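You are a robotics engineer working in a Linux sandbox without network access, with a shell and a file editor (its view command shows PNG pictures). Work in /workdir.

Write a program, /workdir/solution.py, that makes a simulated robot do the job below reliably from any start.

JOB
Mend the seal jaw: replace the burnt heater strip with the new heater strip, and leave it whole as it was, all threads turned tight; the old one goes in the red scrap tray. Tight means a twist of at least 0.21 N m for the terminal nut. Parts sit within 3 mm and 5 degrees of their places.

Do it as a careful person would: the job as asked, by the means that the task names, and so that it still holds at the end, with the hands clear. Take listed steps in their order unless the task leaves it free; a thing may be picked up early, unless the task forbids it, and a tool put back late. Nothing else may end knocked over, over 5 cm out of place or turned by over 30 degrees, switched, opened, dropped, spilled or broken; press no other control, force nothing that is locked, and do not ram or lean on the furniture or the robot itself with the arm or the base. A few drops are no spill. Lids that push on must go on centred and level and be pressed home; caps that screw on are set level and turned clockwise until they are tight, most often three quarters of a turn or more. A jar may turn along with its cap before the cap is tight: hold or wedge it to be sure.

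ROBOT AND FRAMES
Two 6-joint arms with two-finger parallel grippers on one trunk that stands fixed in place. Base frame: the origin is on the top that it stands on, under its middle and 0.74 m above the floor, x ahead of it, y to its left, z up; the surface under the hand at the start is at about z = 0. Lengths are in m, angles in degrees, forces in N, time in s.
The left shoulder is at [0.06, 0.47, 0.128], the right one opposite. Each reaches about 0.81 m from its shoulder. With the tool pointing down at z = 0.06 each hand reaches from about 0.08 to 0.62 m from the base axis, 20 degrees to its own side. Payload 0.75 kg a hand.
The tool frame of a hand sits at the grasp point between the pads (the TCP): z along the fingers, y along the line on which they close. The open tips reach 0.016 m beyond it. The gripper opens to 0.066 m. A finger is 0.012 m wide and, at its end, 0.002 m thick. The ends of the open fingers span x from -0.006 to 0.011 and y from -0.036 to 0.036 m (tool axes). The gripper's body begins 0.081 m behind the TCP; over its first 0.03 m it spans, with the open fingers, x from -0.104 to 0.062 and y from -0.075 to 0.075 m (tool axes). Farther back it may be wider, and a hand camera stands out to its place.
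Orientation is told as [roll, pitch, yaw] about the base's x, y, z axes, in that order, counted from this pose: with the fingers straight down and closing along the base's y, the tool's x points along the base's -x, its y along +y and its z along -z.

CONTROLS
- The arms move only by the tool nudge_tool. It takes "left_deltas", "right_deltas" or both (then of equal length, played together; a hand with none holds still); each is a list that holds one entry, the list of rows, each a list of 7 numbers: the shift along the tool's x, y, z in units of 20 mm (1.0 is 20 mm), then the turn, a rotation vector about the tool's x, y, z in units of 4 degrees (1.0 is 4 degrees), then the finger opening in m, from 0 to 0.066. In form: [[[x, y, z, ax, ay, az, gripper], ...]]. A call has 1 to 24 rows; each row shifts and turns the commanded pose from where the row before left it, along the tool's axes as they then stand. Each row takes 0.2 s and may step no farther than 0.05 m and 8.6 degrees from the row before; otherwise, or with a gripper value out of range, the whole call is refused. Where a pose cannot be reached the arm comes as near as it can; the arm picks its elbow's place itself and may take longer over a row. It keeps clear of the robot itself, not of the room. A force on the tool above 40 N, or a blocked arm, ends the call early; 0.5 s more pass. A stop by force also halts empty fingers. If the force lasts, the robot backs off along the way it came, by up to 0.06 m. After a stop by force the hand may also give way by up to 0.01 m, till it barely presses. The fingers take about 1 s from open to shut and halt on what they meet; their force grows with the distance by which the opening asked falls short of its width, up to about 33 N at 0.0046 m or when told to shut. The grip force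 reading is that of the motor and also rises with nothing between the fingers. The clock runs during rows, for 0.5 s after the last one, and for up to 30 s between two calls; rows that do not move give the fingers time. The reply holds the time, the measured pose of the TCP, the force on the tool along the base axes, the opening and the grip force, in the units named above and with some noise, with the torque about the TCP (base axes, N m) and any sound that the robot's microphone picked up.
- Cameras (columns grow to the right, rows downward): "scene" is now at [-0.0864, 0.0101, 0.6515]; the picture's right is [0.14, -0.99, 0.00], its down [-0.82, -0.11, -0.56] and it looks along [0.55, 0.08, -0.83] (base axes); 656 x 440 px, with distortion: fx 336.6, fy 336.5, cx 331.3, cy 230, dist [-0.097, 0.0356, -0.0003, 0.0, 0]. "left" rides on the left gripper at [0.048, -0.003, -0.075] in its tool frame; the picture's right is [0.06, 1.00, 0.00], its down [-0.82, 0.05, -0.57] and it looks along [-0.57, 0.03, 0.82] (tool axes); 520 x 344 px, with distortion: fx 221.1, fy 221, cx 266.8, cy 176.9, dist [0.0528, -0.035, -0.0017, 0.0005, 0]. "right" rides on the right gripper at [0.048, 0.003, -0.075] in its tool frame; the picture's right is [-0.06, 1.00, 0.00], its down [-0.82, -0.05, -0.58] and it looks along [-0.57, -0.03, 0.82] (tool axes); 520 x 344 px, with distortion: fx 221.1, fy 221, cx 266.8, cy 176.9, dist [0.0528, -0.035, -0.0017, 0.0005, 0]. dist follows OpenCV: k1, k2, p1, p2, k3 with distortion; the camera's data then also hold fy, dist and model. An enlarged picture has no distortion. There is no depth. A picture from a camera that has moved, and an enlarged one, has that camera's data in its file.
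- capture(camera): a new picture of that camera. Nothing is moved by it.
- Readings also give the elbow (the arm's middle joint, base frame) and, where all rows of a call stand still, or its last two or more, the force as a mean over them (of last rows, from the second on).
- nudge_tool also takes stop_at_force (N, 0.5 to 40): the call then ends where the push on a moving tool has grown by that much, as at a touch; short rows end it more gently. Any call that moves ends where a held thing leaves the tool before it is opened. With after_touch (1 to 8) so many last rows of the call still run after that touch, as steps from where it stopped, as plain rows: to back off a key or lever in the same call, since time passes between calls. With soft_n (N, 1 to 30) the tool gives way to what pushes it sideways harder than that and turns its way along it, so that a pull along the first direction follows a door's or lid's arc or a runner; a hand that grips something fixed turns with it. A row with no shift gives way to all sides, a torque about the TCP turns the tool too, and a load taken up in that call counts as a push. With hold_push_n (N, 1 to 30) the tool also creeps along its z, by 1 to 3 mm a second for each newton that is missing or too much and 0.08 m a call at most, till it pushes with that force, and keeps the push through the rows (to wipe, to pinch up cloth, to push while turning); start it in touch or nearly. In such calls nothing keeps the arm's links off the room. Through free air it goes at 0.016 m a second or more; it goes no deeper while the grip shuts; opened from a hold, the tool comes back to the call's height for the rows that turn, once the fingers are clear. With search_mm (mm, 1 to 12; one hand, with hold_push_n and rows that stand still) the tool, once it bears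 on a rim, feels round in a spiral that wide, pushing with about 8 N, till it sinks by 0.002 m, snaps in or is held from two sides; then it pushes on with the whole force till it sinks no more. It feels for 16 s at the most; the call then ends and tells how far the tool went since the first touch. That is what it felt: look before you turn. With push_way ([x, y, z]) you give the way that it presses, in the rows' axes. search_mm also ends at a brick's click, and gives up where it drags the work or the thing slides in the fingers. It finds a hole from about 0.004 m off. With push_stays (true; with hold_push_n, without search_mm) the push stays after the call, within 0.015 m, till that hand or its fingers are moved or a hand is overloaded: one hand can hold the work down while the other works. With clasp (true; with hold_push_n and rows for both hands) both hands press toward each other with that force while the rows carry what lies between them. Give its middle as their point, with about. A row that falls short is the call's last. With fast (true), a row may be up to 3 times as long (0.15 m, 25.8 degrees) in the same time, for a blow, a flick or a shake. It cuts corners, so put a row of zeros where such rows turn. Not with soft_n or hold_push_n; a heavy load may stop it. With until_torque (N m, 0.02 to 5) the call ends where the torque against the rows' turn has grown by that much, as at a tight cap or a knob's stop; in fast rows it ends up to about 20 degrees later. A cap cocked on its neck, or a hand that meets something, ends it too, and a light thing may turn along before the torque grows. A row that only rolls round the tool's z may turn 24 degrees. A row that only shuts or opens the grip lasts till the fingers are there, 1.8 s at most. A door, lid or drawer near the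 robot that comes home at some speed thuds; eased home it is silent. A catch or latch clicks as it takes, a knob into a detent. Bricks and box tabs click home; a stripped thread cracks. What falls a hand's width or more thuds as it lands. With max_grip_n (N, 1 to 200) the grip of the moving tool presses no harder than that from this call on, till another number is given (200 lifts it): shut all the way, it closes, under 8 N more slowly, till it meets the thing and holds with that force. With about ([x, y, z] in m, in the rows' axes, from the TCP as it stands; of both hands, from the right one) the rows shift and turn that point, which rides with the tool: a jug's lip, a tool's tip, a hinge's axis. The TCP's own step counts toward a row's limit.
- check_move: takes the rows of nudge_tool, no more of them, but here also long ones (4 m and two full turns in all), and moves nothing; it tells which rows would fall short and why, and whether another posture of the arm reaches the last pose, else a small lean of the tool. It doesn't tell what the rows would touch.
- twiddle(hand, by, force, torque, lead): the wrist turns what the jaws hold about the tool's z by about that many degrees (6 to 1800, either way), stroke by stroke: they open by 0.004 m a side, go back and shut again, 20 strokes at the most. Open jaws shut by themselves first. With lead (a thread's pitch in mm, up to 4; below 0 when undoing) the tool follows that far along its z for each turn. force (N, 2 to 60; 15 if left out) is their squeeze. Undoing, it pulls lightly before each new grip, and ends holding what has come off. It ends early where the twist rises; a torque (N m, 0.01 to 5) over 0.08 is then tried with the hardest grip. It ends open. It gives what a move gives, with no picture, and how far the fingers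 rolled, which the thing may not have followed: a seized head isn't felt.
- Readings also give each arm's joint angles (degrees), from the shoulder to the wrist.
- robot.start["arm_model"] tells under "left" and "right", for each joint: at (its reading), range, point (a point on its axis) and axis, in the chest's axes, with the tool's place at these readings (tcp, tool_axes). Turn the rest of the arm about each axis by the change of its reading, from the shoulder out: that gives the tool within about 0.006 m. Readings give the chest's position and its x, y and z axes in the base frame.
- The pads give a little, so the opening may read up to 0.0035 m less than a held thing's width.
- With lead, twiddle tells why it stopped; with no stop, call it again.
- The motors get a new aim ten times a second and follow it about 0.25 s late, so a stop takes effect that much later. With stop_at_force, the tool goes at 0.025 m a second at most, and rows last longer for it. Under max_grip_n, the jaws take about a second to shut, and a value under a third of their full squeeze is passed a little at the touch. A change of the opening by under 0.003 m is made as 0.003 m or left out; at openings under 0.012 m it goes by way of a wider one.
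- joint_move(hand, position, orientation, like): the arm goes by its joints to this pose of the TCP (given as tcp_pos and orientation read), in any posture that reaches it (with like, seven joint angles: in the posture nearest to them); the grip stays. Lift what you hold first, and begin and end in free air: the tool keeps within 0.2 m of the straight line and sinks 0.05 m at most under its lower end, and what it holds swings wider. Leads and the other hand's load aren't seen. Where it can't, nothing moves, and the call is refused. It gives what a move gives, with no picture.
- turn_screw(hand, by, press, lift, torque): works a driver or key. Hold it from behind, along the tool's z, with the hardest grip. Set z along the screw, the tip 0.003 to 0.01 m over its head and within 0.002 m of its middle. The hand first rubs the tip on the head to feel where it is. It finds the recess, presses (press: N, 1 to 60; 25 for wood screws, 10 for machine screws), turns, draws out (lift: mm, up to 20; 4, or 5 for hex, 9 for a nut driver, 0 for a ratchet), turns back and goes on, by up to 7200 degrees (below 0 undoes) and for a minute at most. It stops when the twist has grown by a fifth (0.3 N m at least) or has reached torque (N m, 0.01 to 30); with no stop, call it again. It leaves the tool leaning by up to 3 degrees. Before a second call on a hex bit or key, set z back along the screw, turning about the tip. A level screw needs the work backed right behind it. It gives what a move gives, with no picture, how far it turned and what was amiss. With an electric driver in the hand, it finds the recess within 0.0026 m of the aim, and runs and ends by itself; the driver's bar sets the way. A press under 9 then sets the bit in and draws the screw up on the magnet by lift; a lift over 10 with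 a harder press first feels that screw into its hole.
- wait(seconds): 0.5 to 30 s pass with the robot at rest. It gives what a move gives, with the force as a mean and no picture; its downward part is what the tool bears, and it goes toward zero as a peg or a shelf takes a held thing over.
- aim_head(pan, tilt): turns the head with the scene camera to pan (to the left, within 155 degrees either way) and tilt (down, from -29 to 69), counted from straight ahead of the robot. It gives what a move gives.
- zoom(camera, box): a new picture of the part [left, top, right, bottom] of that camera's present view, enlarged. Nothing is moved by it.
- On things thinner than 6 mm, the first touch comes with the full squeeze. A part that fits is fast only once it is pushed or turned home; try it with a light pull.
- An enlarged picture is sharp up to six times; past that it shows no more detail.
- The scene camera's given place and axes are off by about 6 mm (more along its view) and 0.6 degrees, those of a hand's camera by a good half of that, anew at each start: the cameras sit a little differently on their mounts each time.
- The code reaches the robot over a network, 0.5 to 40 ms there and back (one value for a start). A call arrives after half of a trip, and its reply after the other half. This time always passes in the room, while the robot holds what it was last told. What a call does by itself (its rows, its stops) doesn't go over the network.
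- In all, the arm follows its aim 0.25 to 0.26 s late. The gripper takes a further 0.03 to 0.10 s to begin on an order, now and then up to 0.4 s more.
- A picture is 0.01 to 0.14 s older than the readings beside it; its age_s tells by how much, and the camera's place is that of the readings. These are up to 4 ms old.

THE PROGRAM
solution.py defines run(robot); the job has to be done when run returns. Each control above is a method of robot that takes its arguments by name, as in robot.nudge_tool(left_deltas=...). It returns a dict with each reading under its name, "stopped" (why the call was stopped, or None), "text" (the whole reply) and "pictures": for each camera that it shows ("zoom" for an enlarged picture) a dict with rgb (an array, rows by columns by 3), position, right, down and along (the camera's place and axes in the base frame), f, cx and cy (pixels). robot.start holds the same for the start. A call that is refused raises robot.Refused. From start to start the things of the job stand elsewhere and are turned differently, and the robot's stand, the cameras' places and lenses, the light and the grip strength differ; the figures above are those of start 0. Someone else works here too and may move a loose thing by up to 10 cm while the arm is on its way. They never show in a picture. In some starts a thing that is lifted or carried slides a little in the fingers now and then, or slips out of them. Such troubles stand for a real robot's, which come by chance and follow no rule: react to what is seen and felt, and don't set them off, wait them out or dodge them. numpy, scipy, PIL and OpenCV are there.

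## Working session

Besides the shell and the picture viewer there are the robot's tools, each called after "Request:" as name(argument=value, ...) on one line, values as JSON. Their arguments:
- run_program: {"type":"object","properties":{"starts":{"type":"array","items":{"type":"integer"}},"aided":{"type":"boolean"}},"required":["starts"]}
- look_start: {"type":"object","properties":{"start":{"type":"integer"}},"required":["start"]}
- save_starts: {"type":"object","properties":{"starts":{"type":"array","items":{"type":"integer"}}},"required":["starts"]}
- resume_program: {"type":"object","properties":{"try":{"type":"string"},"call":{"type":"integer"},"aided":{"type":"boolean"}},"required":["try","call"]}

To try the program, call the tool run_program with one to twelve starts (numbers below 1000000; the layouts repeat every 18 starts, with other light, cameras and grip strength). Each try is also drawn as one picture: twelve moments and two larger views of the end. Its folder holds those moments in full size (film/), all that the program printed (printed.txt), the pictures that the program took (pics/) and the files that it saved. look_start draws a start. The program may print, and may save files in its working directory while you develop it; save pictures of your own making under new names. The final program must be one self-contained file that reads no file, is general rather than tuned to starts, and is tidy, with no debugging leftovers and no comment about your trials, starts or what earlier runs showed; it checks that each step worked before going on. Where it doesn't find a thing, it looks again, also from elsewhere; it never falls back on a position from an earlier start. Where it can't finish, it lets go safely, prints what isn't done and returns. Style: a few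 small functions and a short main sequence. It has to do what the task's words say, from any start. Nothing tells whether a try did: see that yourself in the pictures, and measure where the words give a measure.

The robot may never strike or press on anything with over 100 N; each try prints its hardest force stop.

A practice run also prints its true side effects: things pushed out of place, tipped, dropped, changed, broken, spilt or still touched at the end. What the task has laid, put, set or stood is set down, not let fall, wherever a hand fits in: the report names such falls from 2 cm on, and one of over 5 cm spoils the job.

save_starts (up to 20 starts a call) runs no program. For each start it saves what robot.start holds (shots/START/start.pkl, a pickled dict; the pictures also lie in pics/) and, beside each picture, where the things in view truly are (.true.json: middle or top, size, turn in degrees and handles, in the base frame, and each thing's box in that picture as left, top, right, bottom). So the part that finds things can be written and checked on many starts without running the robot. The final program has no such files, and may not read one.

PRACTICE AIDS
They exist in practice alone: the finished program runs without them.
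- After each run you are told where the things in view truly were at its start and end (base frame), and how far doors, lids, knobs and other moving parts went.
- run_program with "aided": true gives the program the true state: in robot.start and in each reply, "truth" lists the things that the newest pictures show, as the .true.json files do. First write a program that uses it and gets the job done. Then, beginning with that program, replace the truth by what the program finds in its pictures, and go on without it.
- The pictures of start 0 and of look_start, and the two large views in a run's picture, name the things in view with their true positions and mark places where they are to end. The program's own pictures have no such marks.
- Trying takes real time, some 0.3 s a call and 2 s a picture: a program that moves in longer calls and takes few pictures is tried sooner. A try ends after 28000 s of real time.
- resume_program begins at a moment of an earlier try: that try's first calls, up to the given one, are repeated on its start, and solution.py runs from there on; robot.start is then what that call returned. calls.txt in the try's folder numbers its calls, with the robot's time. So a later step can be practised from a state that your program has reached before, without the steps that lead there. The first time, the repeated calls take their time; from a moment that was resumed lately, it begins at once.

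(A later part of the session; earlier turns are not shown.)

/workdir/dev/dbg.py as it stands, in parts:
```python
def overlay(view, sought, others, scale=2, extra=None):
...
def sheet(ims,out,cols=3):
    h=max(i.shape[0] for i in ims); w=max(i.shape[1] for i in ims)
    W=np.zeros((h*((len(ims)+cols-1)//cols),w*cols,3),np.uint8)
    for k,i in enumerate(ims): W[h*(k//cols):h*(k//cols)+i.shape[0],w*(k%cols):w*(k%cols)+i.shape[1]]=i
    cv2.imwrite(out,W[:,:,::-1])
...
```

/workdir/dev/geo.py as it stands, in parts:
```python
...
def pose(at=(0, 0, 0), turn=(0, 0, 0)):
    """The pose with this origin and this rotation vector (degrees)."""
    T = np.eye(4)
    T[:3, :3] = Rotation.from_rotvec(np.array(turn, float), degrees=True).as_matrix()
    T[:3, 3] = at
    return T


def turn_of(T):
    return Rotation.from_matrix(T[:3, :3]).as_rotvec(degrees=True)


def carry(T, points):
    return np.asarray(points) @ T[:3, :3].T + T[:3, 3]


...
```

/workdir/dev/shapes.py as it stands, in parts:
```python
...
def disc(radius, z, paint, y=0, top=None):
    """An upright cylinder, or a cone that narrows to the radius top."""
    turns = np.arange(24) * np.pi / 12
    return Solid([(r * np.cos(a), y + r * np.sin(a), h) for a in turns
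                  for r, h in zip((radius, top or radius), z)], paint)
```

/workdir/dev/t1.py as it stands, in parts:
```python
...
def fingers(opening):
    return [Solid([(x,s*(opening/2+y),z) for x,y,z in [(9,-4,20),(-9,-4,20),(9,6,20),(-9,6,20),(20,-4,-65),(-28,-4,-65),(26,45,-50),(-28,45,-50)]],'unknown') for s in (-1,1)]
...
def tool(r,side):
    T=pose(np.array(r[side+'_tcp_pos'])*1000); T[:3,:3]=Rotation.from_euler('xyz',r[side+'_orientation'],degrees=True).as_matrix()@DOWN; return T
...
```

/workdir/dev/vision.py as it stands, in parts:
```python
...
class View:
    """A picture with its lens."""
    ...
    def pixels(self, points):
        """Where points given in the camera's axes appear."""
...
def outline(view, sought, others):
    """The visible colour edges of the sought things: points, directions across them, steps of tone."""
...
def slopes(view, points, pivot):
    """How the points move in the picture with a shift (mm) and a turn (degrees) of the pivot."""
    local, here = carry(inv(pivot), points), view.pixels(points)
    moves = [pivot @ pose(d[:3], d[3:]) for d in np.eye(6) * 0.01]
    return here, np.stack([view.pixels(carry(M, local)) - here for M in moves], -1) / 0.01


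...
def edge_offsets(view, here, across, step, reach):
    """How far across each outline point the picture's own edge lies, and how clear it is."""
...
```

View /workdir/pics/m.png

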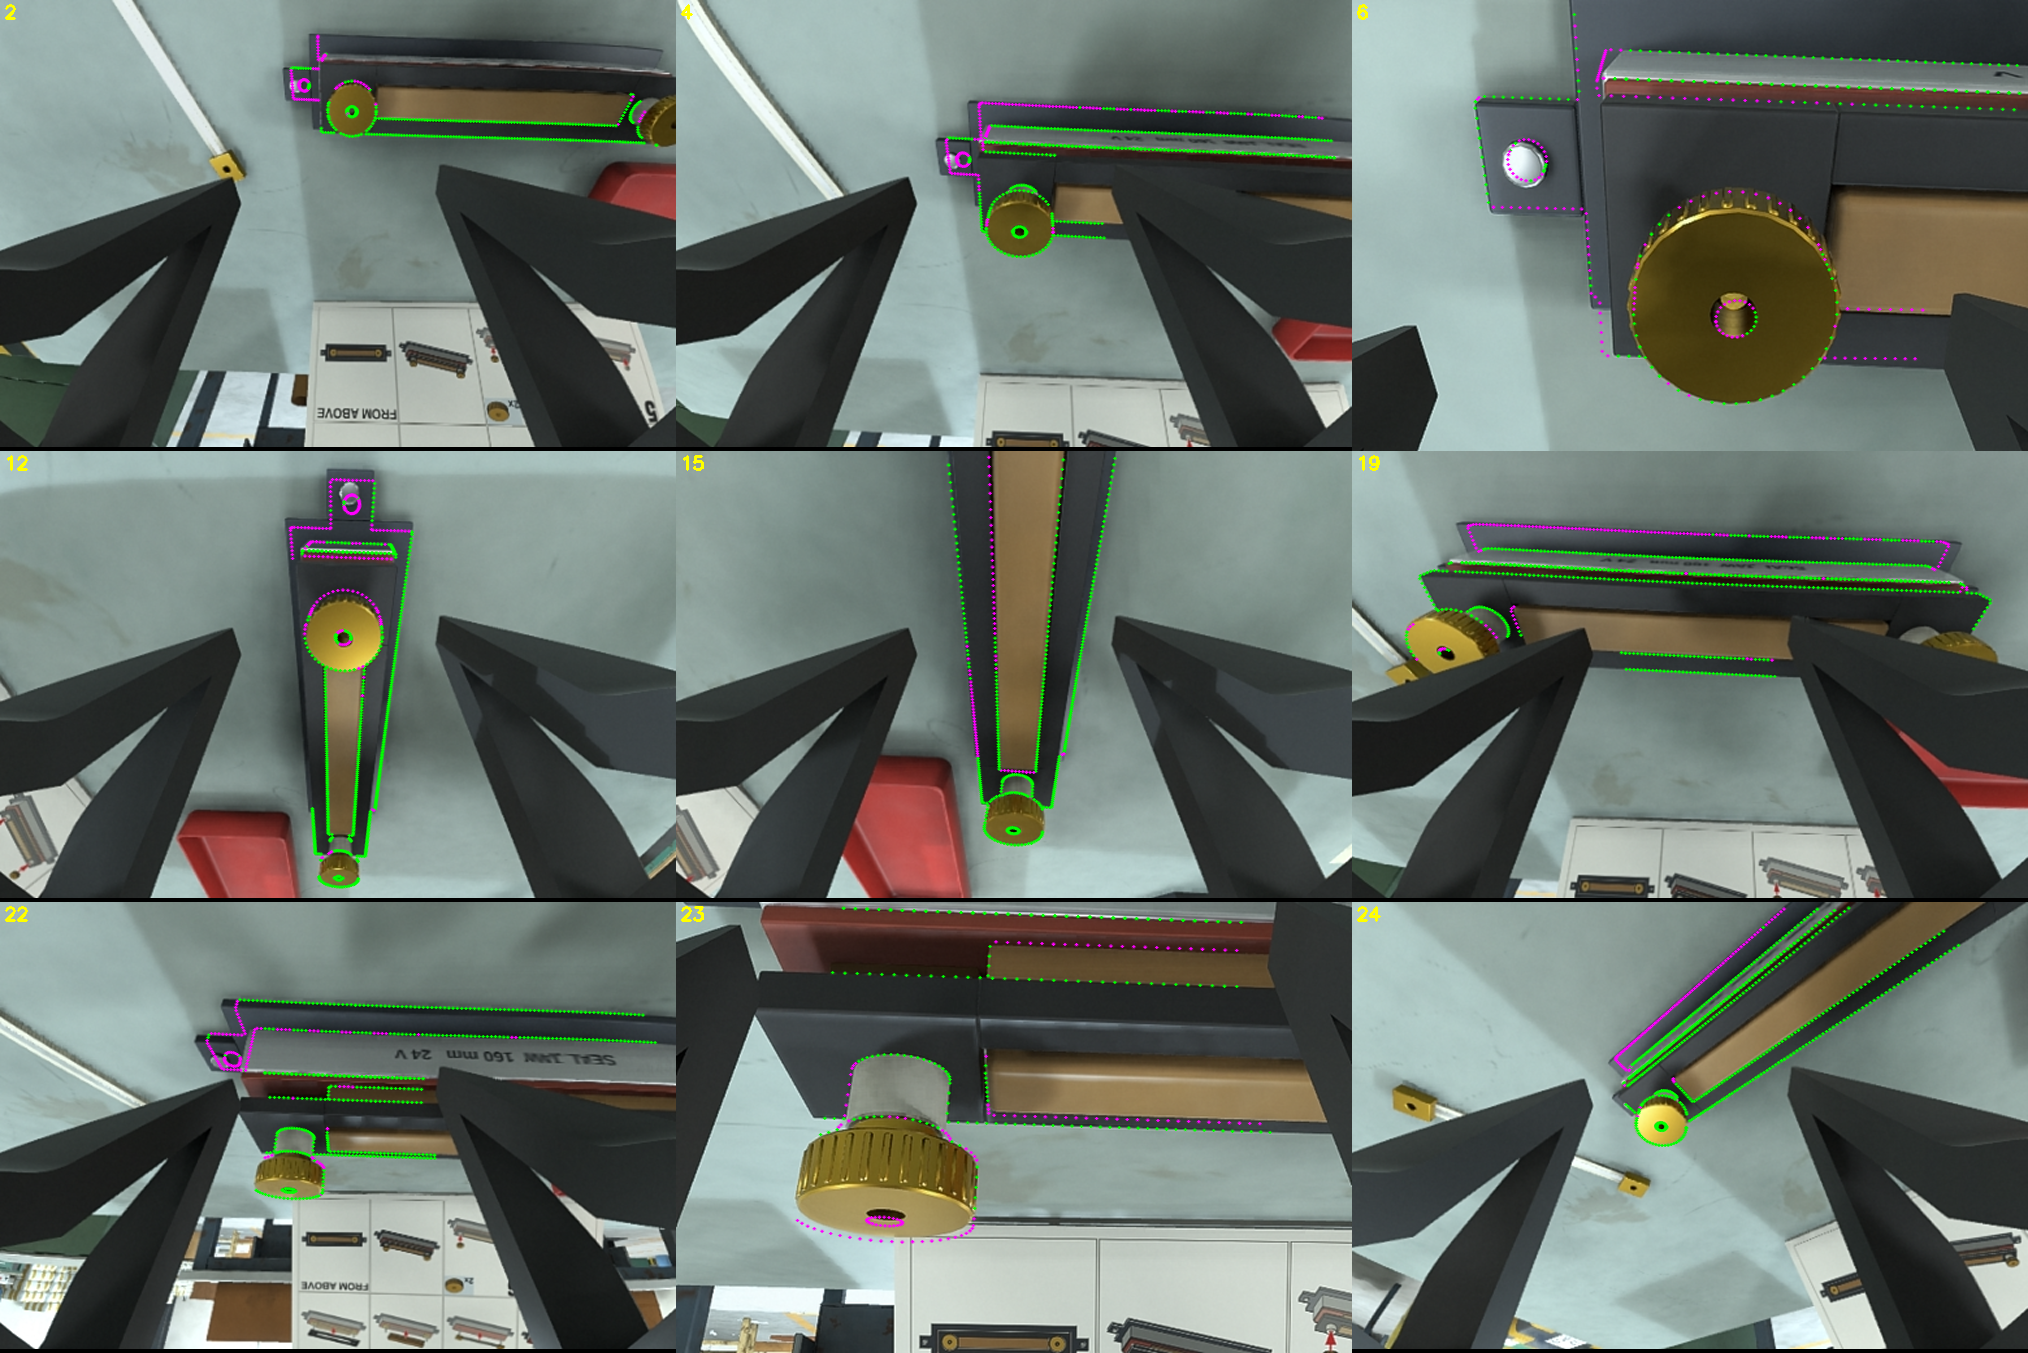

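```bash
cd /workdir; cat > dev/ba.py <<'EOF'
# bundle adjustment of dimensions: items = list of dict(views, make(D)->list of (shape,T in own frame), T (cam<-own), others, pivot, spread)
from scipy.spatial import cKDTree
_Solid=Solid
class Solid(_Solid):
    def __init__(s,corners,paint):
        super().__init__(corners,paint); s.corners=np.array(corners,float)
        c=s.corners; on=(abs(c@s.planes[:,:3].T+s.planes[:,3])<1e-3).astype(int); W=[]
        for a,b in zip(*np.nonzero(np.triu(on@on.T>=2,1))):
            n=int(np.ceil(norm(c[b]-c[a])/2))
            for k in range(n):
                w=np.zeros(len(c)); w[a]=1-(k+.5)/n; w[b]=(k+.5)/n; W.append(w)
        s.W=np.array(W)
def bundle(items,D,free,reaches=(10,8,6,4,3,2.5,2.5),prior=2.0):
    D=dict(D)
    for reach in reaches:
        cache={}
        H=np.eye(len(free))/prior**2; g=np.zeros(len(free)); back=[]
        for it in items:
            mk=it['make']
            if mk not in cache:
                S=mk(D); P=np.vstack([s.points for s in S]); dP=[]
                for k in free:
                    S2=mk({**D,k:D[k]+0.05}); dP.append((np.vstack([a.W@b.corners for a,b in zip(S,S2)])-P)/0.05)
                cache[mk]=(S,P,np.array(dP),cKDTree(P))
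            S,P,dP,tree=cache[mk]; rows=[]
            for v in it['views']:
                pts,across,step,weight,_=outline(v,[(S,it['T'])],it['others'])
                if len(pts)<5: continue
                idx=tree.query(carry(inv(it['T']),pts))[1]
                here,slope=slopes(v,pts,it['pivot'])
                off,clear=edge_offsets(v,here,across,step,reach)
                B=np.array([((v.pixels(pts+0.01*d[idx]@it['T'][:3,:3].T)-here)*across).sum(1)/0.01 for d in dP]).T
                rows.append(np.c_[np.einsum('ni,nij->nj',across,slope),B,off,weight*clear/(1+(off/(reach/2))**2)**2*0.5])
            if not rows: continue
            rows=np.vstack(rows); A,B,off,w=rows[:,:6],rows[:,6:-2],rows[:,-2],rows[:,-1]
            Ai=inv(A.T*w@A+np.diag(np.array(it['spread'],float)**-2)); AB=A.T*w@B
            H+=B.T*w@B-AB.T@Ai@AB; g+=B.T@(w*off)-AB.T@Ai@(A.T@(w*off)); back.append((it,Ai,AB,A.T@(w*off)))
        dd=np.linalg.solve(H,g)
        for k,x in zip(free,dd): D[k]+=x
        for it,Ai,AB,b in back:
            x=Ai@(b-AB@dd); it['T']=it['pivot']@pose(x[:3],x[3:])@inv(it['pivot'])@it['T']
    print({k:(round(float(D[k]),2),round(float(s),2)) for k,s in zip(free,np.sqrt(np.diag(inv(H))))})
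    return D
EOF
cat > dev/t2.py <<'EOF'
__name__='x'
exec(open('/workdir/dev/t1.py').read()); exec(open('/workdir/dev/ba.py').read())
D.update(py=134,ty=158,bolt=146,by=124,px=34,tx=12,cw=18,p0=0,nt=81,fz=54,fb=46,rt=36,bt=66)
def jaw(D):
    g=type('g',(),D)
    s=[box(g.px,g.py,(g.p0,g.pz),'plate'),box(g.tx,g.ty,(g.p0,g.tz),'plate'),box(g.bx,g.by,(g.pz,g.bz),'body'),box(g.bx,g.by,(g.bz,g.rt),'rubber')]
    s+=[box(g.cw,g.ry,(g.rt,46),'cover'),box(g.rw,g.ry,(46,g.rz),'cover'),box(g.fx,g.fy,(g.fb,g.fz),'frame')]
    for y in (-1,1):
        s+=[disc(g.boltr,(g.tz,g.boltz),'steel',y*g.bolt),disc(g.br,(g.fz,g.bt),'ceramic',y*100),disc(g.col,(g.bt,g.nz),'brass',y*100),disc(g.nr,(g.nz,g.nt),'brass',y*100),disc(g.hole,(80,g.nt+.02),'hole',y*100)]
    return s
items=[];S=jaw(D)
for run in ('005_start7','005_start4'):
    d=pickle.load(open(f'/workdir/runs/{run}/log.pkl','rb')); J=pose(d['J']*1000)
    for i,e in enumerate(d['log']):
        if e['tag']=='home': continue
        v=View(e['pic'])
        if e['tag']=='zoom': items[-1]['views'].append(v); continue
        C=inv(v.told); T=C@tool(e['last'],e['cam']); oth=[(fingers(66),T)]; pv=T@pose([0,0,-100])
        M,share,cov=fit([v],[(S,C@J)],oth,pv,[5,5,5,2.5,2.5,2.5])
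        items.append(dict(views=[v],make=jaw,T=M@C@J,others=oth,pivot=pv,spread=[5,5,5,2.5,2.5,2.5],e=e,run=run,i=i,J=J,tool=T,share=share))
free=[k for k in D if k not in ('fw','fl','fz')]
D=bundle([it for it in items if it['share']>0.5],D,free)
S=jaw(D); out=[]
for it in items:
    M,share,cov=fit(it['views'],[(S,it['T'])],it['others'],it['pivot'],it['spread'],coarse=False)
    it['T']=M@it['T']; e=it['e']; Tt=tool(e['last'],e['cam'])
    true=it['J']@inv(it['T'])@it['tool']; E=inv(Tt)@true
    print(it['run'][-1],it['i'],e['cam'][0],'%.2f'%share,'tool',E[:3,3].round(1),turn_of(E).round(1),'base',(true[:3,3]-Tt[:3,3]).round(1),turn_of(true@inv(Tt)).round(1),np.array(e['last'][e['cam']+'_joint angles'])[[0,1,3,4,5,6]].round())
    out.append(dict(run=it['run'],side=e['cam'],read=Tt,true=true,last=e['last'],share=share,cov=cov,cp=e['cp'],cR=e['cR']))
pickle.dump((D,out),open('/workdir/dev/ba1.pkl','wb'))
ims=[overlay(v,[(S,it['T'])],it['others'],1.3,str(it['i'])) for it in items if it['i'] in (2,5,12,15,19,22,31) and it['run'][-1]=='7' for v in it['views']]
sheet(ims[-9:],'/workdir/pics/m.png')
EOF
time python3 dev/t2.py
```

```text
{'px': (34.04, 0.06), 'py': (134.09, 0.12), 'pz': (7.51, 0.16), 'tx': (11.1, 0.05), 'ty': (154.49, 0.15), 'bx': (21.83, 0.04), 'by': (123.3, 0.09), 'bz': (34.42, 0.11), 'rw': (9.75, 0.02), 'ry': (83.75, 0.07), 'nz': (71.52, 0.1), 'col': (8.32, 0.36), 'bolt': (145.31, 0.13), 'boltr': (4.46, 0.04), 'boltz': (14.23, 0.25), 'fx': (22.36, 0.04), 'fy': (121.85, 0.07), 'nr': (14.97, 0.03), 'br': (8.59, 0.05), 'hole': (3.25, 0.02), 'tz': (12.2, 0.2), 'rz': (56.99, 0.06), 'cw': (18.08, 0.17), 'p0': (3.16, 0.17), 'nt': (80.28, 0.08), 'fb': (48.09, 0.13), 'rt': (38.17, 0.19), 'bt': (66.27, 0.25)}
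7 2 r 0.97 tool [-2.8  0.9  7.2] [ 1.2 -2.2 -4.9] base [ 2.8  0.9 -7.2] [-1.2 -2.2  4.9] [57. 16. 74.  0. 90. 57.]
7 3 r 0.98 tool [-0.9  1.   4. ] [ 1.2 -3.1 -5.2] base [ 0.9  1.1 -3.9] [-1.2 -3.1  5.2] [57. 17. 83.  0. 79. 57.]
7 4 r 0.97 tool [-4.2  0.8  7.1] [ 1.3 -2.5 -5.3] base [ 4.1  0.7 -7.2] [-1.3 -2.4  5.3] [60. 16. 90.  0. 74. 60.]
7 5 r 0.90 tool [-2.6  0.7  5. ] [ 1.2 -2.9 -5.3] base [ 2.6  0.6 -5. ] [-1.2 -2.9  5.3] [57. 18. 88.  0. 74. 57.]
7 7 r 0.95 tool [-2.1  1.2  4.1] [ 1.3 -2.9 -5.3] base [ 2.2  1.2 -4.1] [-1.3 -2.9  5.2] [58. 20. 86.  0. 75. 57.]
7 8 r 0.94 tool [-2.7  0.4  4.4] [ 0.8 -2.9 -5.3] base [ 2.7  0.3 -4.5] [-0.8 -2.9  5.4] [56. 18. 89.  0. 73. 56.]
7 9 r 0.90 tool [-2.3  0.4  4.9] [ 1.2 -2.9 -5.3] base [ 2.3  0.5 -4.9] [-1.2 -2.9  5.3] [57. 18. 88.  0. 74. 57.]
7 11 r 0.94 tool [-1.1 -0.1  6.3] [ 1.8 -1.2 -5.4] base [ 0.9  0.7 -6.3] [-0.5 -2.1  5.4] [57. 18. 87. -0. 74. 12.]
7 12 r 0.94 tool [0.2 1.1 8.5] [ 1.2  0.8 -5.3] base [-1.1 -0.3 -8.5] [-0.8 -1.1  5.4] [ 57.  18.  87.  -0.  76. -32.]
7 13 r 0.98 tool [0.9 1.2 8. ] [ 1.4  0.6 -5.2] base [-1.2 -0.9 -8. ] [-0.6 -1.4  5.2] [ 61.  28.  70.  -0.  82. -29.]
7 14 r 0.99 tool [-2.6  1.2  8.3] [ 1.4  1.3 -5. ] base [-1.1  2.6 -8.3] [-1.3 -1.4  5. ] [ 63.  36.  56.  -0.  87. -27.]
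7 15 r 0.90 tool [-2.4  1.2  8.1] [ 1.3  1.4 -5. ] base [-1.1  2.5 -8.1] [-1.4 -1.4  5. ] [ 63.  37.  60.  -0.  82. -27.]
7 17 r 0.99 tool [-2.6  1.1  8.6] [ 1.4  1.2 -5. ] base [-1.1  2.5 -8.6] [-1.2 -1.3  5. ] [ 63.  37.  56.  -0.  87. -27.]
7 18 r 0.99 tool [-0.4  1.5  4.8] [ 3.3 -1.1 -4.9] base [-0.8  1.3 -4.8] [-1.5 -3.1  4.9] [63. 37. 55. -0. 88. 18.]
7 19 r 0.96 tool [-3.2  1.2  6.2] [ 1.6 -2.8 -4.9] base [ 3.2  1.1 -6.2] [-1.5 -2.8  5. ] [65. 36. 59. -0. 86. 65.]
7 20 r 0.99 tool [-6.7 -1.1  8.3] [ 1.5 -2.  -5.1] base [ 6.7 -1.3 -8.3] [-1.5 -1.9  5.1] [69. 33. 68. -0. 80. 69.]
7 21 r 0.98 tool [-7.2  1.3  8.6] [ 1.  -1.8 -5.6] base [ 9.2  1.2 -6.5] [-2.5 -1.7  5.2] [ 72.  15.  97. -16.  65.  78.]
7 22 r 0.88 tool [-8.3  1.4  9.1] [ 0.5 -1.3 -5.9] base [11.4  1.4 -4.6] [-3.  -1.3  5.1] [ 76.  16. 103. -29.  58.  91.]
7 24 r 0.99 tool [-2.9  2.5  5.8] [-0.4 -3.3 -5. ] base [ 3.9  0.1 -5.8] [-1.8 -2.8  5. ] [ 64.  22.  74.  -0.  84. 103.]
7 25 r 0.96 tool [-4.7  5.8  8.2] [-1.1 -2.1 -4.9] base [ 6.2 -4.2 -8.2] [-2.  -1.2  4.9] [ 63.  37.  50.  -0.  94. 148.]
7 26 r 0.97 tool [-5.6  6.   8. ] [-0.8 -2.  -5.2] base [ 6.4 -5.2 -8. ] [-1.9 -0.9  5.2] [ 60.  28.  72.  -0.  81. 145.]
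7 27 r 0.97 tool [-2.6  0.8  6.8] [ 1.3 -2.3 -4.9] base [ 2.6  0.7 -6.9] [-1.2 -2.2  5. ] [57. 18. 74. -0. 90. 57.]
7 28 l 0.99 tool [0.  3.5 4.6] [ 1.1 -0.5 -0.8] base [-0.   3.5 -4.6] [-1.1 -0.5  0.8] [57. 16. 74.  0. 90. 57.]
7 29 l 0.84 tool [ 3.2  2.5 -0.6] [ 1.3 -2.1 -0.9] base [-3.1  2.5  0.6] [-1.3 -2.1  0.9] [57. 17. 83.  0. 79. 57.]
7 30 l 0.97 tool [-0.1  2.3  3.8] [ 0.8 -1.4 -1. ] base [ 0.1  2.3 -3.8] [-0.8 -1.4  1. ] [60. 16. 90.  0. 75. 60.]
7 31 l 0.88 tool [-0.5  2.7  2.6] [ 1.4 -1.2 -1. ] base [ 0.5  2.7 -2.6] [-1.4 -1.2  1. ] [57. 18. 88.  0. 74. 57.]
7 33 l 0.96 tool [0.2 2.2 1.2] [ 0.9 -1.6 -1.1] base [-0.2  2.2 -1.2] [-0.9 -1.5  1.1] [58. 20. 85.  0. 75. 57.]
7 34 l 0.95 tool [-0.2  3.   1.9] [ 1.5 -1.6 -1. ] base [ 0.2  3.  -1.9] [-1.5 -1.6  1. ] [56. 18. 89.  0. 74. 56.]
7 35 l 0.90 tool [-0.4  2.7  2.5] [ 1.3 -1.2 -1. ] base [ 0.4  2.7 -2.5] [-1.3 -1.2  1. ] [57. 18. 88.  0. 74. 57.]
7 37 l 0.87 tool [-2.7  2.   3.8] [ 1.  -1.3 -1.1] base [ 3.3 -0.5 -3.8] [-1.6 -0.2  1.1] [57. 18. 88.  0. 74. 12.]
7 38 l 0.90 tool [-4.6  2.4  5.6] [ 1.  -1.2 -1.1] base [ 2.4 -4.6 -5.6] [-1.2  0.9  1.2] [ 57.  18.  86.  -0.  76. -32.]
7 39 l 1.00 tool [-3.2  2.2  5.3] [ 0.9 -1.5 -1.1] base [ 2.2 -3.2 -5.3] [-1.5  0.9  1. ] [ 61.  28.  71.  -0.  81. -29.]
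7 40 l 0.99 tool [-5.4  2.7  5.7] [ 0.9 -1.1 -0.9] base [ 2.7 -5.4 -5.7] [-1.1  0.9  0.9] [ 63.  36.  56.  -0.  87. -27.]
7 41 l 0.87 tool [-6.8  2.5  6. ] [ 1.1 -0.9 -0.9] base [ 2.6 -6.9 -6. ] [-0.9  1.1  0.9] [ 63.  37.  60.  -0.  82. -27.]
7 43 l 0.99 tool [-5.1  2.3  5.6] [ 1.  -1.  -0.9] base [ 2.3 -5.1 -5.7] [-1.   1.   0.9] [ 63.  37.  56.  -0.  88. -27.]
7 44 l 0.96 tool [-1.5  0.4  1.4] [-0.3 -1.4 -0.9] base [ 1.3 -0.8 -1.4] [-0.8 -1.2  0.9] [63. 37. 55. -0. 88. 18.]
7 45 l 0.93 tool [0.2 3.7 3.1] [ 0.7 -1.5 -0.9] base [-0.3  3.8 -3. ] [-0.7 -1.5  0.9] [65. 36. 58. -0. 87. 65.]
7 46 l 0.99 tool [-4.   0.4  5.8] [ 0.5 -0.2 -1.1] base [ 4.   0.5 -5.8] [-0.5 -0.2  1.1] [69. 33. 68. -0. 81. 69.]
7 47 l 0.95 tool [-4.7  3.5  7.2] [ 0.5  0.4 -1.3] base [ 6.3  3.6 -5.7] [-0.9  0.4  1.1] [ 72.  15.  97. -16.  64.  78.]
7 48 l 0.82 tool [-6.2  4.3  8.2] [ 0.2  1.  -1.4] base [ 9.1  4.2 -4.8] [-0.8  1.   1.2] [ 76.  16. 103. -29.  58.  91.]
7 50 l 0.95 tool [2.1 5.2 2.5] [ 0.9 -1.1 -1.2] base [-5.   2.7 -2.5] [-0.  -1.4  1.2] [ 64.  22.  74.  -0.  84. 103.]
7 51 l 0.96 tool [-4.5  4.3  5.7] [-0.8  0.  -0.9] base [-3.9  4.9 -5.7] [0.1 0.8 0.9] [ 63.  36.  50.  -0.  93. 148.]
7 52 l 0.93 tool [-3.8  4.1  5.1] [-0.9  0.1 -1.2] base [-3.7  4.2 -5. ] [-0.   0.9  1.2] [ 60.  28.  72.  -0.  81. 146.]
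7 53 l 0.98 tool [0.  3.2 3.8] [ 0.9 -0.5 -0.8] base [-0.1  3.3 -3.8] [-0.9 -0.5  0.8] [57. 17. 74.  0. 90. 58.]
4 2 r 0.98 tool [-6.6 -6.8  2.9] [-0.  -1.6  1.9] base [ 6.6 -6.8 -2.9] [ 0.  -1.6 -1.9] [59.  2. 93.  0. 85. 59.]
4 3 r 0.95 tool [-8.  -4.9  4.8] [ 0.5 -1.8  2. ] base [ 8.  -4.9 -4.8] [-0.5 -1.8 -2. ] [ 59.   4. 101.   0.  74.  59.]
4 4 r 0.98 tool [-8.8 -4.9  5.8] [ 0.5 -2.1  1.8] base [ 8.8 -5.  -5.8] [-0.5 -2.2 -1.8] [ 63.   4. 107.  -0.  70.  63.]
4 5 r 0.90 tool [-8.  -4.9  4.2] [ 0.3 -2.2  1.9] base [ 8.  -4.9 -4.2] [-0.3 -2.2 -1.9] [ 59.   6. 105.  -0.  69.  60.]
4 7 r 0.92 tool [-7.3 -4.3  3.2] [ 0.6 -2.4  1.9] base [ 7.3 -4.3 -3.2] [-0.6 -2.4 -1.9] [ 60.   8. 103.  -0.  69.  60.]
4 8 r 0.92 tool [-8.4 -5.3  4.4] [ 0.  -2.1  1.7] base [ 8.4 -5.4 -4.4] [-0.  -2.1 -1.7] [ 59.   6. 106.  -0.  68.  59.]
4 9 r 0.88 tool [-7.9 -4.9  4.3] [ 0.3 -2.2  1.9] base [ 7.9 -5.  -4.2] [-0.3 -2.2 -1.9] [ 59.   6. 105.  -0.  68.  59.]
4 11 r 0.93 tool [-6.6 -5.8  6. ] [ 0.6 -0.7  1.8] base [ 8.8  0.5 -6. ] [ 0.1 -0.9 -1.8] [ 59.   6. 105.  -0.  69.  14.]
4 12 r 0.94 tool [-5.4 -4.3  7.7] [0.1 0.7 1.9] base [ 4.3  5.3 -7.8] [-0.7 -0.1 -1.9] [ 59.   6. 104.  -0.  70. -30.]
4 13 r 0.99 tool [-4.5 -4.   7.9] [0.2 0.3 1.9] base [ 4.   4.5 -7.9] [-0.3 -0.2 -1.9] [ 63.  15.  91.  -0.  74. -27.]
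4 14 r 0.99 tool [-6.6 -4.1  7.9] [0.3 0.8 2. ] base [ 4.1  6.6 -7.9] [-0.8 -0.3 -2. ] [ 66.  22.  81.  -0.  78. -24.]
4 15 r 0.89 tool [-7.9 -4.3  7.7] [0.2 1.1 2.1] base [ 4.3  7.9 -7.7] [-1.1 -0.2 -2.1] [ 66.  23.  84.  -0.  72. -24.]
4 17 r 0.98 tool [-7.2 -4.   7.7] [0.3 1.  2. ] base [ 4.   6.9 -7.9] [-1.  -0.4 -2. ] [ 66.  23.  81.  -0.  78. -24.]
4 18 r 0.99 tool [-6.2 -4.1  3.8] [ 1.8 -0.7  2.1] base [ 7.3  1.5 -3.8] [-0.8 -1.9 -2.1] [66. 23. 80. -0. 78. 21.]
4 19 r 0.94 tool [-8.5 -5.   5.4] [ 0.8 -2.2  2.1] base [ 8.5 -5.1 -5.3] [-0.8 -2.2 -2.1] [68. 22. 82. -0. 77. 68.]
4 20 r 0.93 tool [-12.   -2.5   7.5] [ 0.8 -1.1  2. ] base [12.  -2.6 -7.4] [-0.8 -1.2 -2. ] [73. 20. 89. -0. 72. 73.]
4 21 r 0.94 tool [-13.2  -4.1   8.5] [ 0.7 -1.1  2. ] base [14.9 -4.2 -4.9] [-0.2 -1.2 -2.1] [ 77.   5. 111. -16.  62.  84.]
4 22 r 0.85 tool [-13.1  -4.6   9.2] [ 0.3 -1.3  1.9] base [15.  -4.7 -5.5] [ 0.2 -1.3 -1.9] [ 77.   5. 111. -16.  62.  84.]
4 24 r 0.87 tool [-7.4 -5.7  3.3] [-0.9 -2.4  2. ] base [ 1.4 -9.2 -3.5] [-1.2 -2.4 -1.8] [ 61.  14.  83.   9.  88. 100.]
4 25 r 0.98 tool [-11.6   0.4   6. ] [ 0.2 -1.3  2.3] base [  0.3 -11.5  -6.1] [-1.7  0.1 -2.1] [ 61.  26.  65.   9.  94. 146.]
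4 26 r 0.94 tool [-10.7   0.9   4.3] [ 0.7 -0.7  2.2] base [  1.  -10.7  -4.4] [-1.1  0.6 -2. ] [ 58.  18.  84.   8.  84. 142.]
4 27 r 0.98 tool [-9.7 -5.3  9.4] [ 0.9 -0.5  2.3] base [  7.8  -5.5 -10.9] [-1.3 -0.5 -2. ] [52. 10. 81.  8. 96. 53.]
4 28 l 0.93 tool [-2.3  2.9  0.9] [-1.6 -4.   1.4] base [ 2.3  2.9 -0.9] [ 1.6 -4.  -1.4] [66. 20. 68. -0. 92. 66.]
4 29 l 0.91 tool [-1.3  2.2 -1.5] [-1.5 -4.9  2.1] base [1.3 2.2 1.5] [ 1.5 -4.9 -2.1] [66. 21. 77. -0. 82. 66.]
4 30 l 0.96 tool [-5.   1.6  2.2] [-1.8 -4.1  2.3] base [ 5.   1.6 -2.1] [ 1.8 -4.  -2.4] [69. 21. 84. -0. 77. 69.]
4 31 l 0.90 tool [-3.3  1.9  0.6] [-1.5 -4.3  2.3] base [ 3.3  1.9 -0.5] [ 1.6 -4.3 -2.3] [66. 22. 82. -0. 76. 66.]
4 33 l 0.94 tool [-3.5  1.3 -0.3] [-1.8 -4.3  2.2] base [3.5 1.3 0.3] [ 1.9 -4.3 -2.2] [66. 24. 79. -0. 77. 66.]
4 34 l 0.93 tool [-4.2  1.9  0.7] [-1.6 -4.2  2.5] base [ 4.2  1.9 -0.7] [ 1.6 -4.2 -2.5] [65. 22. 84. -0. 75. 66.]
4 35 l 0.89 tool [-3.4  1.7  0.3] [-1.5 -4.4  2.3] base [ 3.4  1.7 -0.3] [ 1.6 -4.4 -2.3] [66. 22. 82. -0. 76. 66.]
4 37 l 0.88 tool [-4.2  4.9  1.8] [-3.2 -1.7  2.2] base [ 6.4  0.6 -1.8] [ 1.1 -3.5 -2.2] [66. 22. 82. -0. 76. 21.]
4 38 l 0.87 tool [-1.8  6.6  3.7] [-3.   1.2  2.1] base [ 6.6 -1.7 -3.7] [ 1.2 -2.9 -2.1] [ 66.  22.  80.  -0.  78. -24.]
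4 39 l 0.98 tool [-0.9  6.1  3.3] [-2.9  0.8  1.8] base [ 6.1 -0.9 -3.3] [ 0.8 -2.9 -1.8] [ 68.  34.  61.  -0.  85. -22.]
4 40 l 0.97 tool [-3.6  5.6  3.4] [-2.9  1.3  1.2] base [ 5.6 -3.6 -3.4] [ 1.3 -2.9 -1.2] [ 70.  45.  40.  -0.  95. -20.]
4 41 l 0.89 tool [-4.6  5.5  3.6] [-2.8  1.5  1.6] base [ 5.5 -4.6 -3.6] [ 1.5 -2.8 -1.6] [ 70.  45.  47.  -0.  88. -20.]
4 43 l 0.98 tool [-3.5  5.7  3.7] [-2.9  1.3  1.2] base [ 5.7 -3.5 -3.7] [ 1.3 -2.9 -1.2] [ 70.  45.  41.  -0.  94. -20.]
4 44 l 0.96 tool [ 0.2  3.8 -0.7] [-4.7 -2.4  1.2] base [2.6 2.9 0.7] [ 1.6 -5.  -1.2] [70. 45. 40. -0. 94. 25.]
4 45 l 0.94 tool [-3.4  2.   1.3] [-1.6 -4.2  1.3] base [ 3.4  2.  -1.3] [ 1.6 -4.2 -1.4] [72. 44. 45. -0. 92. 72.]
4 46 l 0.97 tool [-6.7  3.5  3.2] [-1.5 -3.4  1.7] base [ 6.7  3.5 -3.1] [ 1.5 -3.3 -1.8] [76. 41. 54. -0. 86. 76.]
4 47 l 0.94 tool [-7.4  1.4  3. ] [-1.5 -3.   1.9] base [ 7.6  1.4 -2.6] [ 1.6 -2.9 -1.9] [77. 36. 63. -4. 82. 77.]
4 48 l 0.97 tool [-7.   0.8  3.4] [-1.6 -3.2  1.8] base [ 7.2  0.8 -3. ] [ 1.7 -3.2 -1.8] [77. 36. 63. -4. 81. 77.]
4 50 l 0.96 tool [-2.3  7.  11.6] [-1.  -4.8 -0.1] base [ -3.3   7.7 -10.9] [ 2.9 -3.9 -0.7] [ 68.  56.  17.  11. 114.  98.]
4 51 l 0.95 tool [-0.4  5.1  3.2] [ 0.8 -4.9  0.2] base [-2.6  4.9 -2.5] [ 1.4 -4.7 -0.8] [ 68.  56.  18.  12. 112.  99.]
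4 52 l 0.94 tool [-1.7  1.  -0. ] [-0.2 -4.7  1. ] base [ 1.1  1.7 -0.1] [ 2.  -4.  -1.7] [64. 48. 43. 10. 98. 91.]
4 53 l 0.93 tool [-1.7  5.3  3. ] [-2.3 -0.3 -0.1] base [ 3.9  3.1 -3.9] [ 1.6 -1.7 -0.3] [ 59.  54.  16.  11. 117.  24.]
real	1m31.440s
user	2m32.581s
sys	0m1.910s
```

View /workdir/pics/m.png

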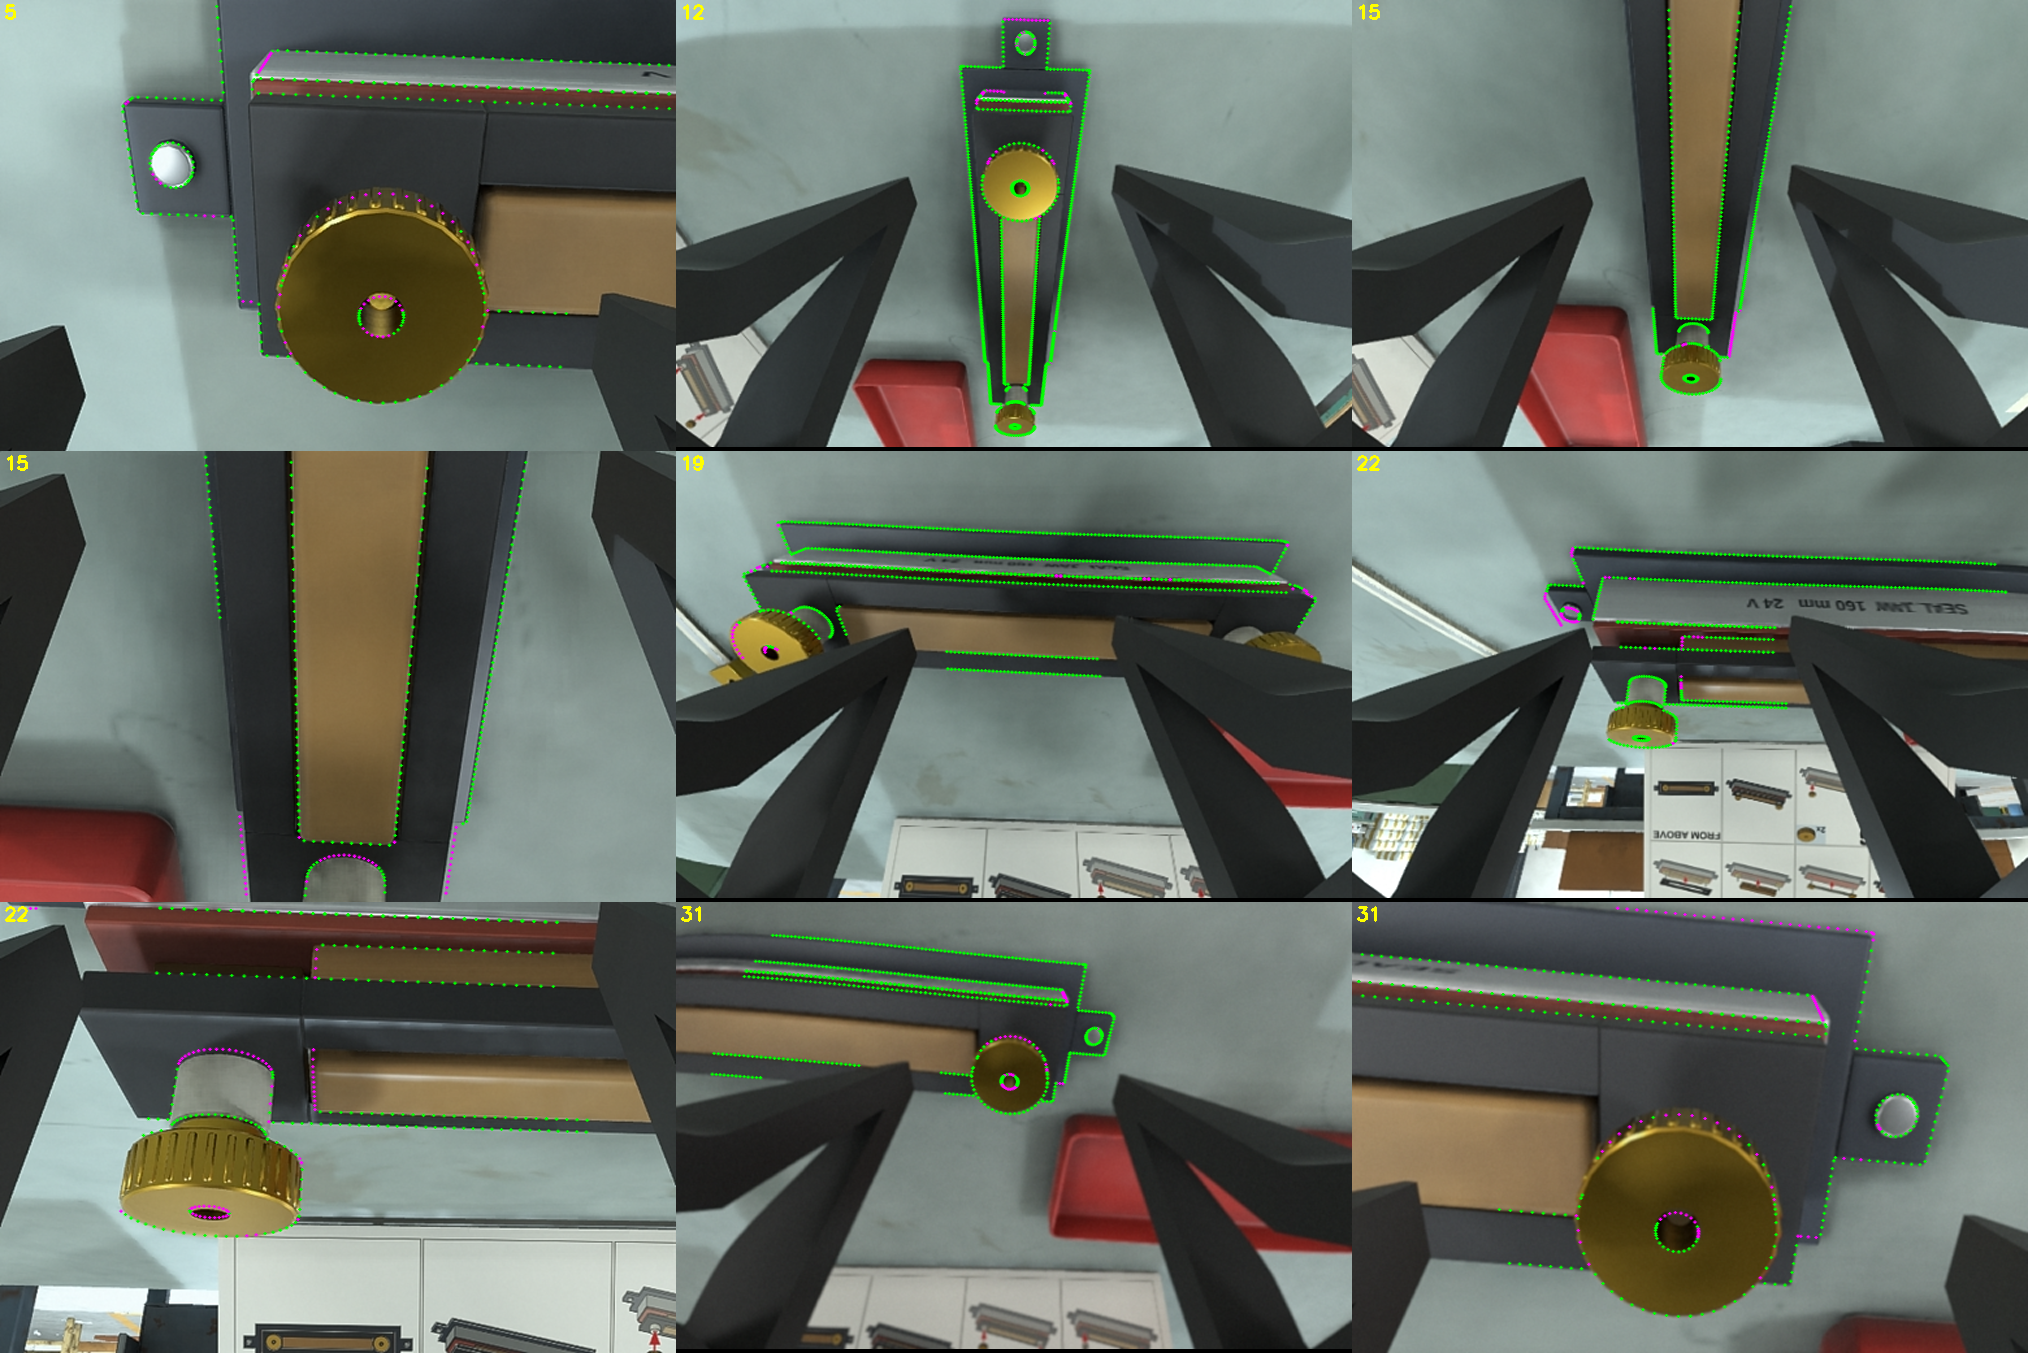

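```bash
cd /workdir; cat > dev/t3.py <<'EOF'
__name__='x'
src=open('/workdir/dev/t2.py').read()
exec(src[:src.index('items=[];')])
D,out=pickle.load(open('/workdir/dev/ba1.pkl','rb'))
D.update(p0=0,rt=36,fb=46,nt=81,bt=66,fx=22,fy=122,rz=57,ry=84,cw=18,br=8.9,nr=14.9,pz=5,tz=10,bz=32,boltz=12)
items=[];S=jaw(D);k=0
for run in ('005_start7','005_start4'):
    d=pickle.load(open(f'/workdir/runs/{run}/log.pkl','rb')); J=pose(d['J']*1000)
    for i,e in enumerate(d['log']):
        if e['tag']=='home': continue
        v=View(e['pic'])
        if e['tag']=='zoom': items[-1]['zoom']=v; continue
        T=inv(v.told)@tool(e['last'],e['cam']); oth=[(fingers(66),T)]; pv=T@pose([0,0,-100])
        items.append(dict(views=[v],make=jaw,T=T@inv(out[k]['true'])@J,others=oth,pivot=pv,spread=[5,5,5,2.5,2.5,2.5],e=e,run=run,i=i,J=J,tool=T));k+=1
pickle.dump([{k:v for k,v in it.items() if k in('T','e','run','i','J','tool')} for it in items],open('/workdir/dev/items1.pkl','wb'))
for run in ('005_start7','005_start4'):
  for side in ('right','left'):
    its=[it for it in items if it['run']==run and it['e']['cam']==side]
    L=np.zeros(6)
    for reach in (6,4,3,2.5,2.5):
        H=np.diag(np.array([10,10,10,.1,.1,3.])**-2); g=-H@L; back=[]; res=[]
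        for it in its:
            v=it['views'][0]
            def lens(L):
                p=it['e']['pic']; v.f=np.array([p['f']+L[0],p['fy']+L[0]+L[5]]); v.centre=np.array([p['cx'],p['cy']])+L[1:3]; v.dist=np.array(p['dist'])+[L[3],L[4],0,0,0]
            lens(L)
            pts,across,step,weight,_=outline(v,[(S,it['T'])],it['others'])
            here,slope=slopes(v,pts,it['pivot']); off,clear=edge_offsets(v,here,across,step,reach); B=[]
            for d in np.eye(6)*1e-3: lens(L+d); B.append(((v.pixels(pts)-here)*across).sum(1)/1e-3)
            B=np.array(B).T; A=np.einsum('ni,nij->nj',across,slope); w=weight*clear/(1+(off/(reach/2))**2)**2*0.5
            Ai=inv(A.T*w@A+np.diag(np.array(it['spread'],float)**-2)); AB=A.T*w@B
            H+=B.T*w@B-AB.T@Ai@AB; g+=B.T@(w*off)-AB.T@Ai@(A.T@(w*off)); back.append((it,Ai,AB,A.T@(w*off))); res.append(np.median(abs(off)))
        dd=np.linalg.solve(H,g); L+=dd
        for it,Ai,AB,b in back:
            x=Ai@(b-AB@dd); it['T']=it['pivot']@pose(x[:3],x[3:])@inv(it['pivot'])@it['T']
    print(run,side,'df,dcx,dcy,dk1,dk2,dfy',L.round(3).tolist(),np.sqrt(np.diag(inv(H))).round(3).tolist(),np.mean(res),it['e']['pic']['dist'],it['e']['pic']['cx'])
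EOF
time python3 dev/t3.py; python3 -c "
import pickle
d=pickle.load(open('/workdir/runs/005_start7/log.pkl','rb'))
for i in (5,6,16): print({k:v for k,v in d['log'][i]['pic'].items() if k!='rgb'})
"
```

```text
005_start7 right df,dcx,dcy,dk1,dk2,dfy [11.587, -0.547, 6.494, 0.005, -0.006, -3.539] [1.08, 0.894, 0.808, 0.005, 0.004, 0.454] 0.2655282250859521 [ 0.05 -0.04 -0.    0.    0.  ] 266.8
005_start7 left df,dcx,dcy,dk1,dk2,dfy [13.113, 1.401, 7.651, 0.006, -0.005, -3.953] [1.149, 0.958, 0.933, 0.006, 0.004, 0.508] 0.2840580386532979 [ 0.05 -0.04 -0.    0.    0.  ] 266.8
005_start4 right df,dcx,dcy,dk1,dk2,dfy [11.618, -2.808, 6.772, 0.002, -0.003, -3.583] [1.148, 0.949, 0.896, 0.006, 0.004, 0.497] 0.24359274181452664 [ 0.05 -0.04 -0.    0.    0.  ] 266.8
005_start4 left df,dcx,dcy,dk1,dk2,dfy [10.611, 3.32, 5.438, -0.007, 0.003, -3.181] [1.1, 0.941, 0.892, 0.005, 0.004, 0.418] 0.29224029886112973 [ 0.05 -0.04 -0.    0.    0.  ] 266.8
{'position': array([ 0.251 , -0.0996,  0.1872]), 'right': array([ 0.0617,  0.9981, -0.0035]), 'down': array([ 0.8179, -0.0485,  0.5733]), 'along': array([ 0.572 , -0.0382, -0.8193]), 'f': 221.1, 'cx': 266.8, 'cy': 176.9, 'fy': 221.0, 'dist': array([ 0.0528, -0.035 , -0.0017,  0.0005,  0.    ]), 'model': 'radial', 'age_s': 0.038}
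{'position': array([ 0.251 , -0.0996,  0.1872]), 'right': array([ 0.0617,  0.9981, -0.0035]), 'down': array([ 0.8179, -0.0485,  0.5733]), 'along': array([ 0.572 , -0.0382, -0.8193]), 'f': 580.1, 'cx': 277.5, 'cy': 356.0, 'age_s': 0.048}
{'position': array([ 0.2964, -0.0465,  0.1653]), 'right': array([-0.9984,  0.0557, -0.0096]), 'down': array([0.0398, 0.8129, 0.581 ]), 'along': array([ 0.0401,  0.5796, -0.8138]), 'f': 580.1, 'cx': 277.5, 'cy': 123.4, 'age_s': 0.051}
real	0m13.561s
user	0m23.953s
sys	0m0.974s
```

```bash
cd /workdir; python3 - <<'EOF'
s=open('dev/ba.py').read()
s=s.replace("""                pts,across,step,weight,_=outline(v,[(S,it['T'])],it['others'])
""","""                lens(v,D)
                pts,across,step,weight,_=outline(v,[(S,it['T'])],it['others'])
""").replace("""                rows.append(np.c_""","""                for j,k in enumerate(free):
                    if k.startswith('L_'):
                        if k=='L_bias': B[:,j]=np.sign(step[:,0])*(abs(step[:,0])>0.3); continue
                        lens(v,{**D,k:D[k]+1e-3}); B[:,j]=((v.pixels(pts)-here)*across).sum(1)/1e-3; lens(v,D)
                off=off-D.get('L_bias',0)*np.sign(step[:,0])*(abs(step[:,0])>0.3)
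                rows.append(np.c_""").replace("def bundle(","""def lens(v,D):
    if not hasattr(v,'f0'): v.f0,v.c0,v.d0=v.f.copy(),v.centre.copy(),v.dist.copy()
    g=lambda k:D.get('L_'+k,0)
    v.f=v.f0*(1+np.array([g('f'),g('f')+g('fy')])/100); v.centre=v.c0+np.array([g('cx'),g('cy')])*v.f0/100
    if v.d0[0]: v.dist=v.d0+np.array([g('k1'),g('k2'),0,0,0])/100
def bundle(""").replace("back=[]","back=[]; res=[]").replace("            Ai=inv(","            res.append(np.median(abs(off)))\n            Ai=inv(").replace("    print({k","    print(np.mean(res),{k")
open('dev/ba.py','w').write(s)
EOF
cat > dev/t4.py <<'EOF'
__name__='x'
src=open('/workdir/dev/t2.py').read()
exec(src[:src.index('items=[];')])
D,out=pickle.load(open('/workdir/dev/ba1.pkl','rb'))
D.update(L_f=0,L_fy=0,L_cx=0,L_cy=0,L_k1=0,L_k2=0,L_bias=0)
items=pickle.load(open('/workdir/dev/items1.pkl','rb'))
for it in items: it.update(views=[View(it['e']['pic'])],make=jaw,others=[(fingers(66),it['tool'])],pivot=it['tool']@pose([0,0,-100]),spread=[5,5,5,2.5,2.5,2.5])
free=[k for k in D if k not in ('fw','fl','fz')]
D2=bundle(items,D,free,reaches=(3,2.5,2.5,2.5,2.5,2.5))
pickle.dump(D2,open('/workdir/dev/ba2.pkl','wb'))
EOF
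time python3 dev/t4.py
```

```text
0.2020442215578292 {'px': (34.74, 0.09), 'py': (134.69, 0.18), 'pz': (7.14, 0.28), 'tx': (11.81, 0.08), 'ty': (155.84, 0.23), 'bx': (22.02, 0.05), 'by': (123.74, 0.12), 'bz': (33.04, 0.21), 'rw': (9.45, 0.03), 'ry': (83.39, 0.1), 'nz': (71.08, 0.16), 'col': (8.5, 0.29), 'bolt': (146.0, 0.2), 'boltr': (4.19, 0.08), 'boltz': (11.37, 0.55), 'fx': (22.24, 0.05), 'fy': (121.96, 0.1), 'nr': (14.56, 0.04), 'br': (8.41, 0.08), 'hole': (3.48, 0.04), 'tz': (9.46, 0.38), 'rz': (56.15, 0.11), 'cw': (17.13, 0.37), 'p0': (1.1, 0.34), 'nt': (80.37, 0.14), 'fb': (47.06, 0.22), 'rt': (36.98, 0.46), 'bt': (65.42, 0.19), 'L_f': (1.82, 0.31), 'L_fy': (0.27, 0.19), 'L_cx': (-0.05, 0.2), 'L_cy': (-0.9, 0.33), 'L_k1': (-0.59, 0.28), 'L_k2': (0.14, 0.2), 'L_bias': (-0.64, 0.03)}
real	0m28.283s
user	0m44.371s
sys	0m0.881s
```

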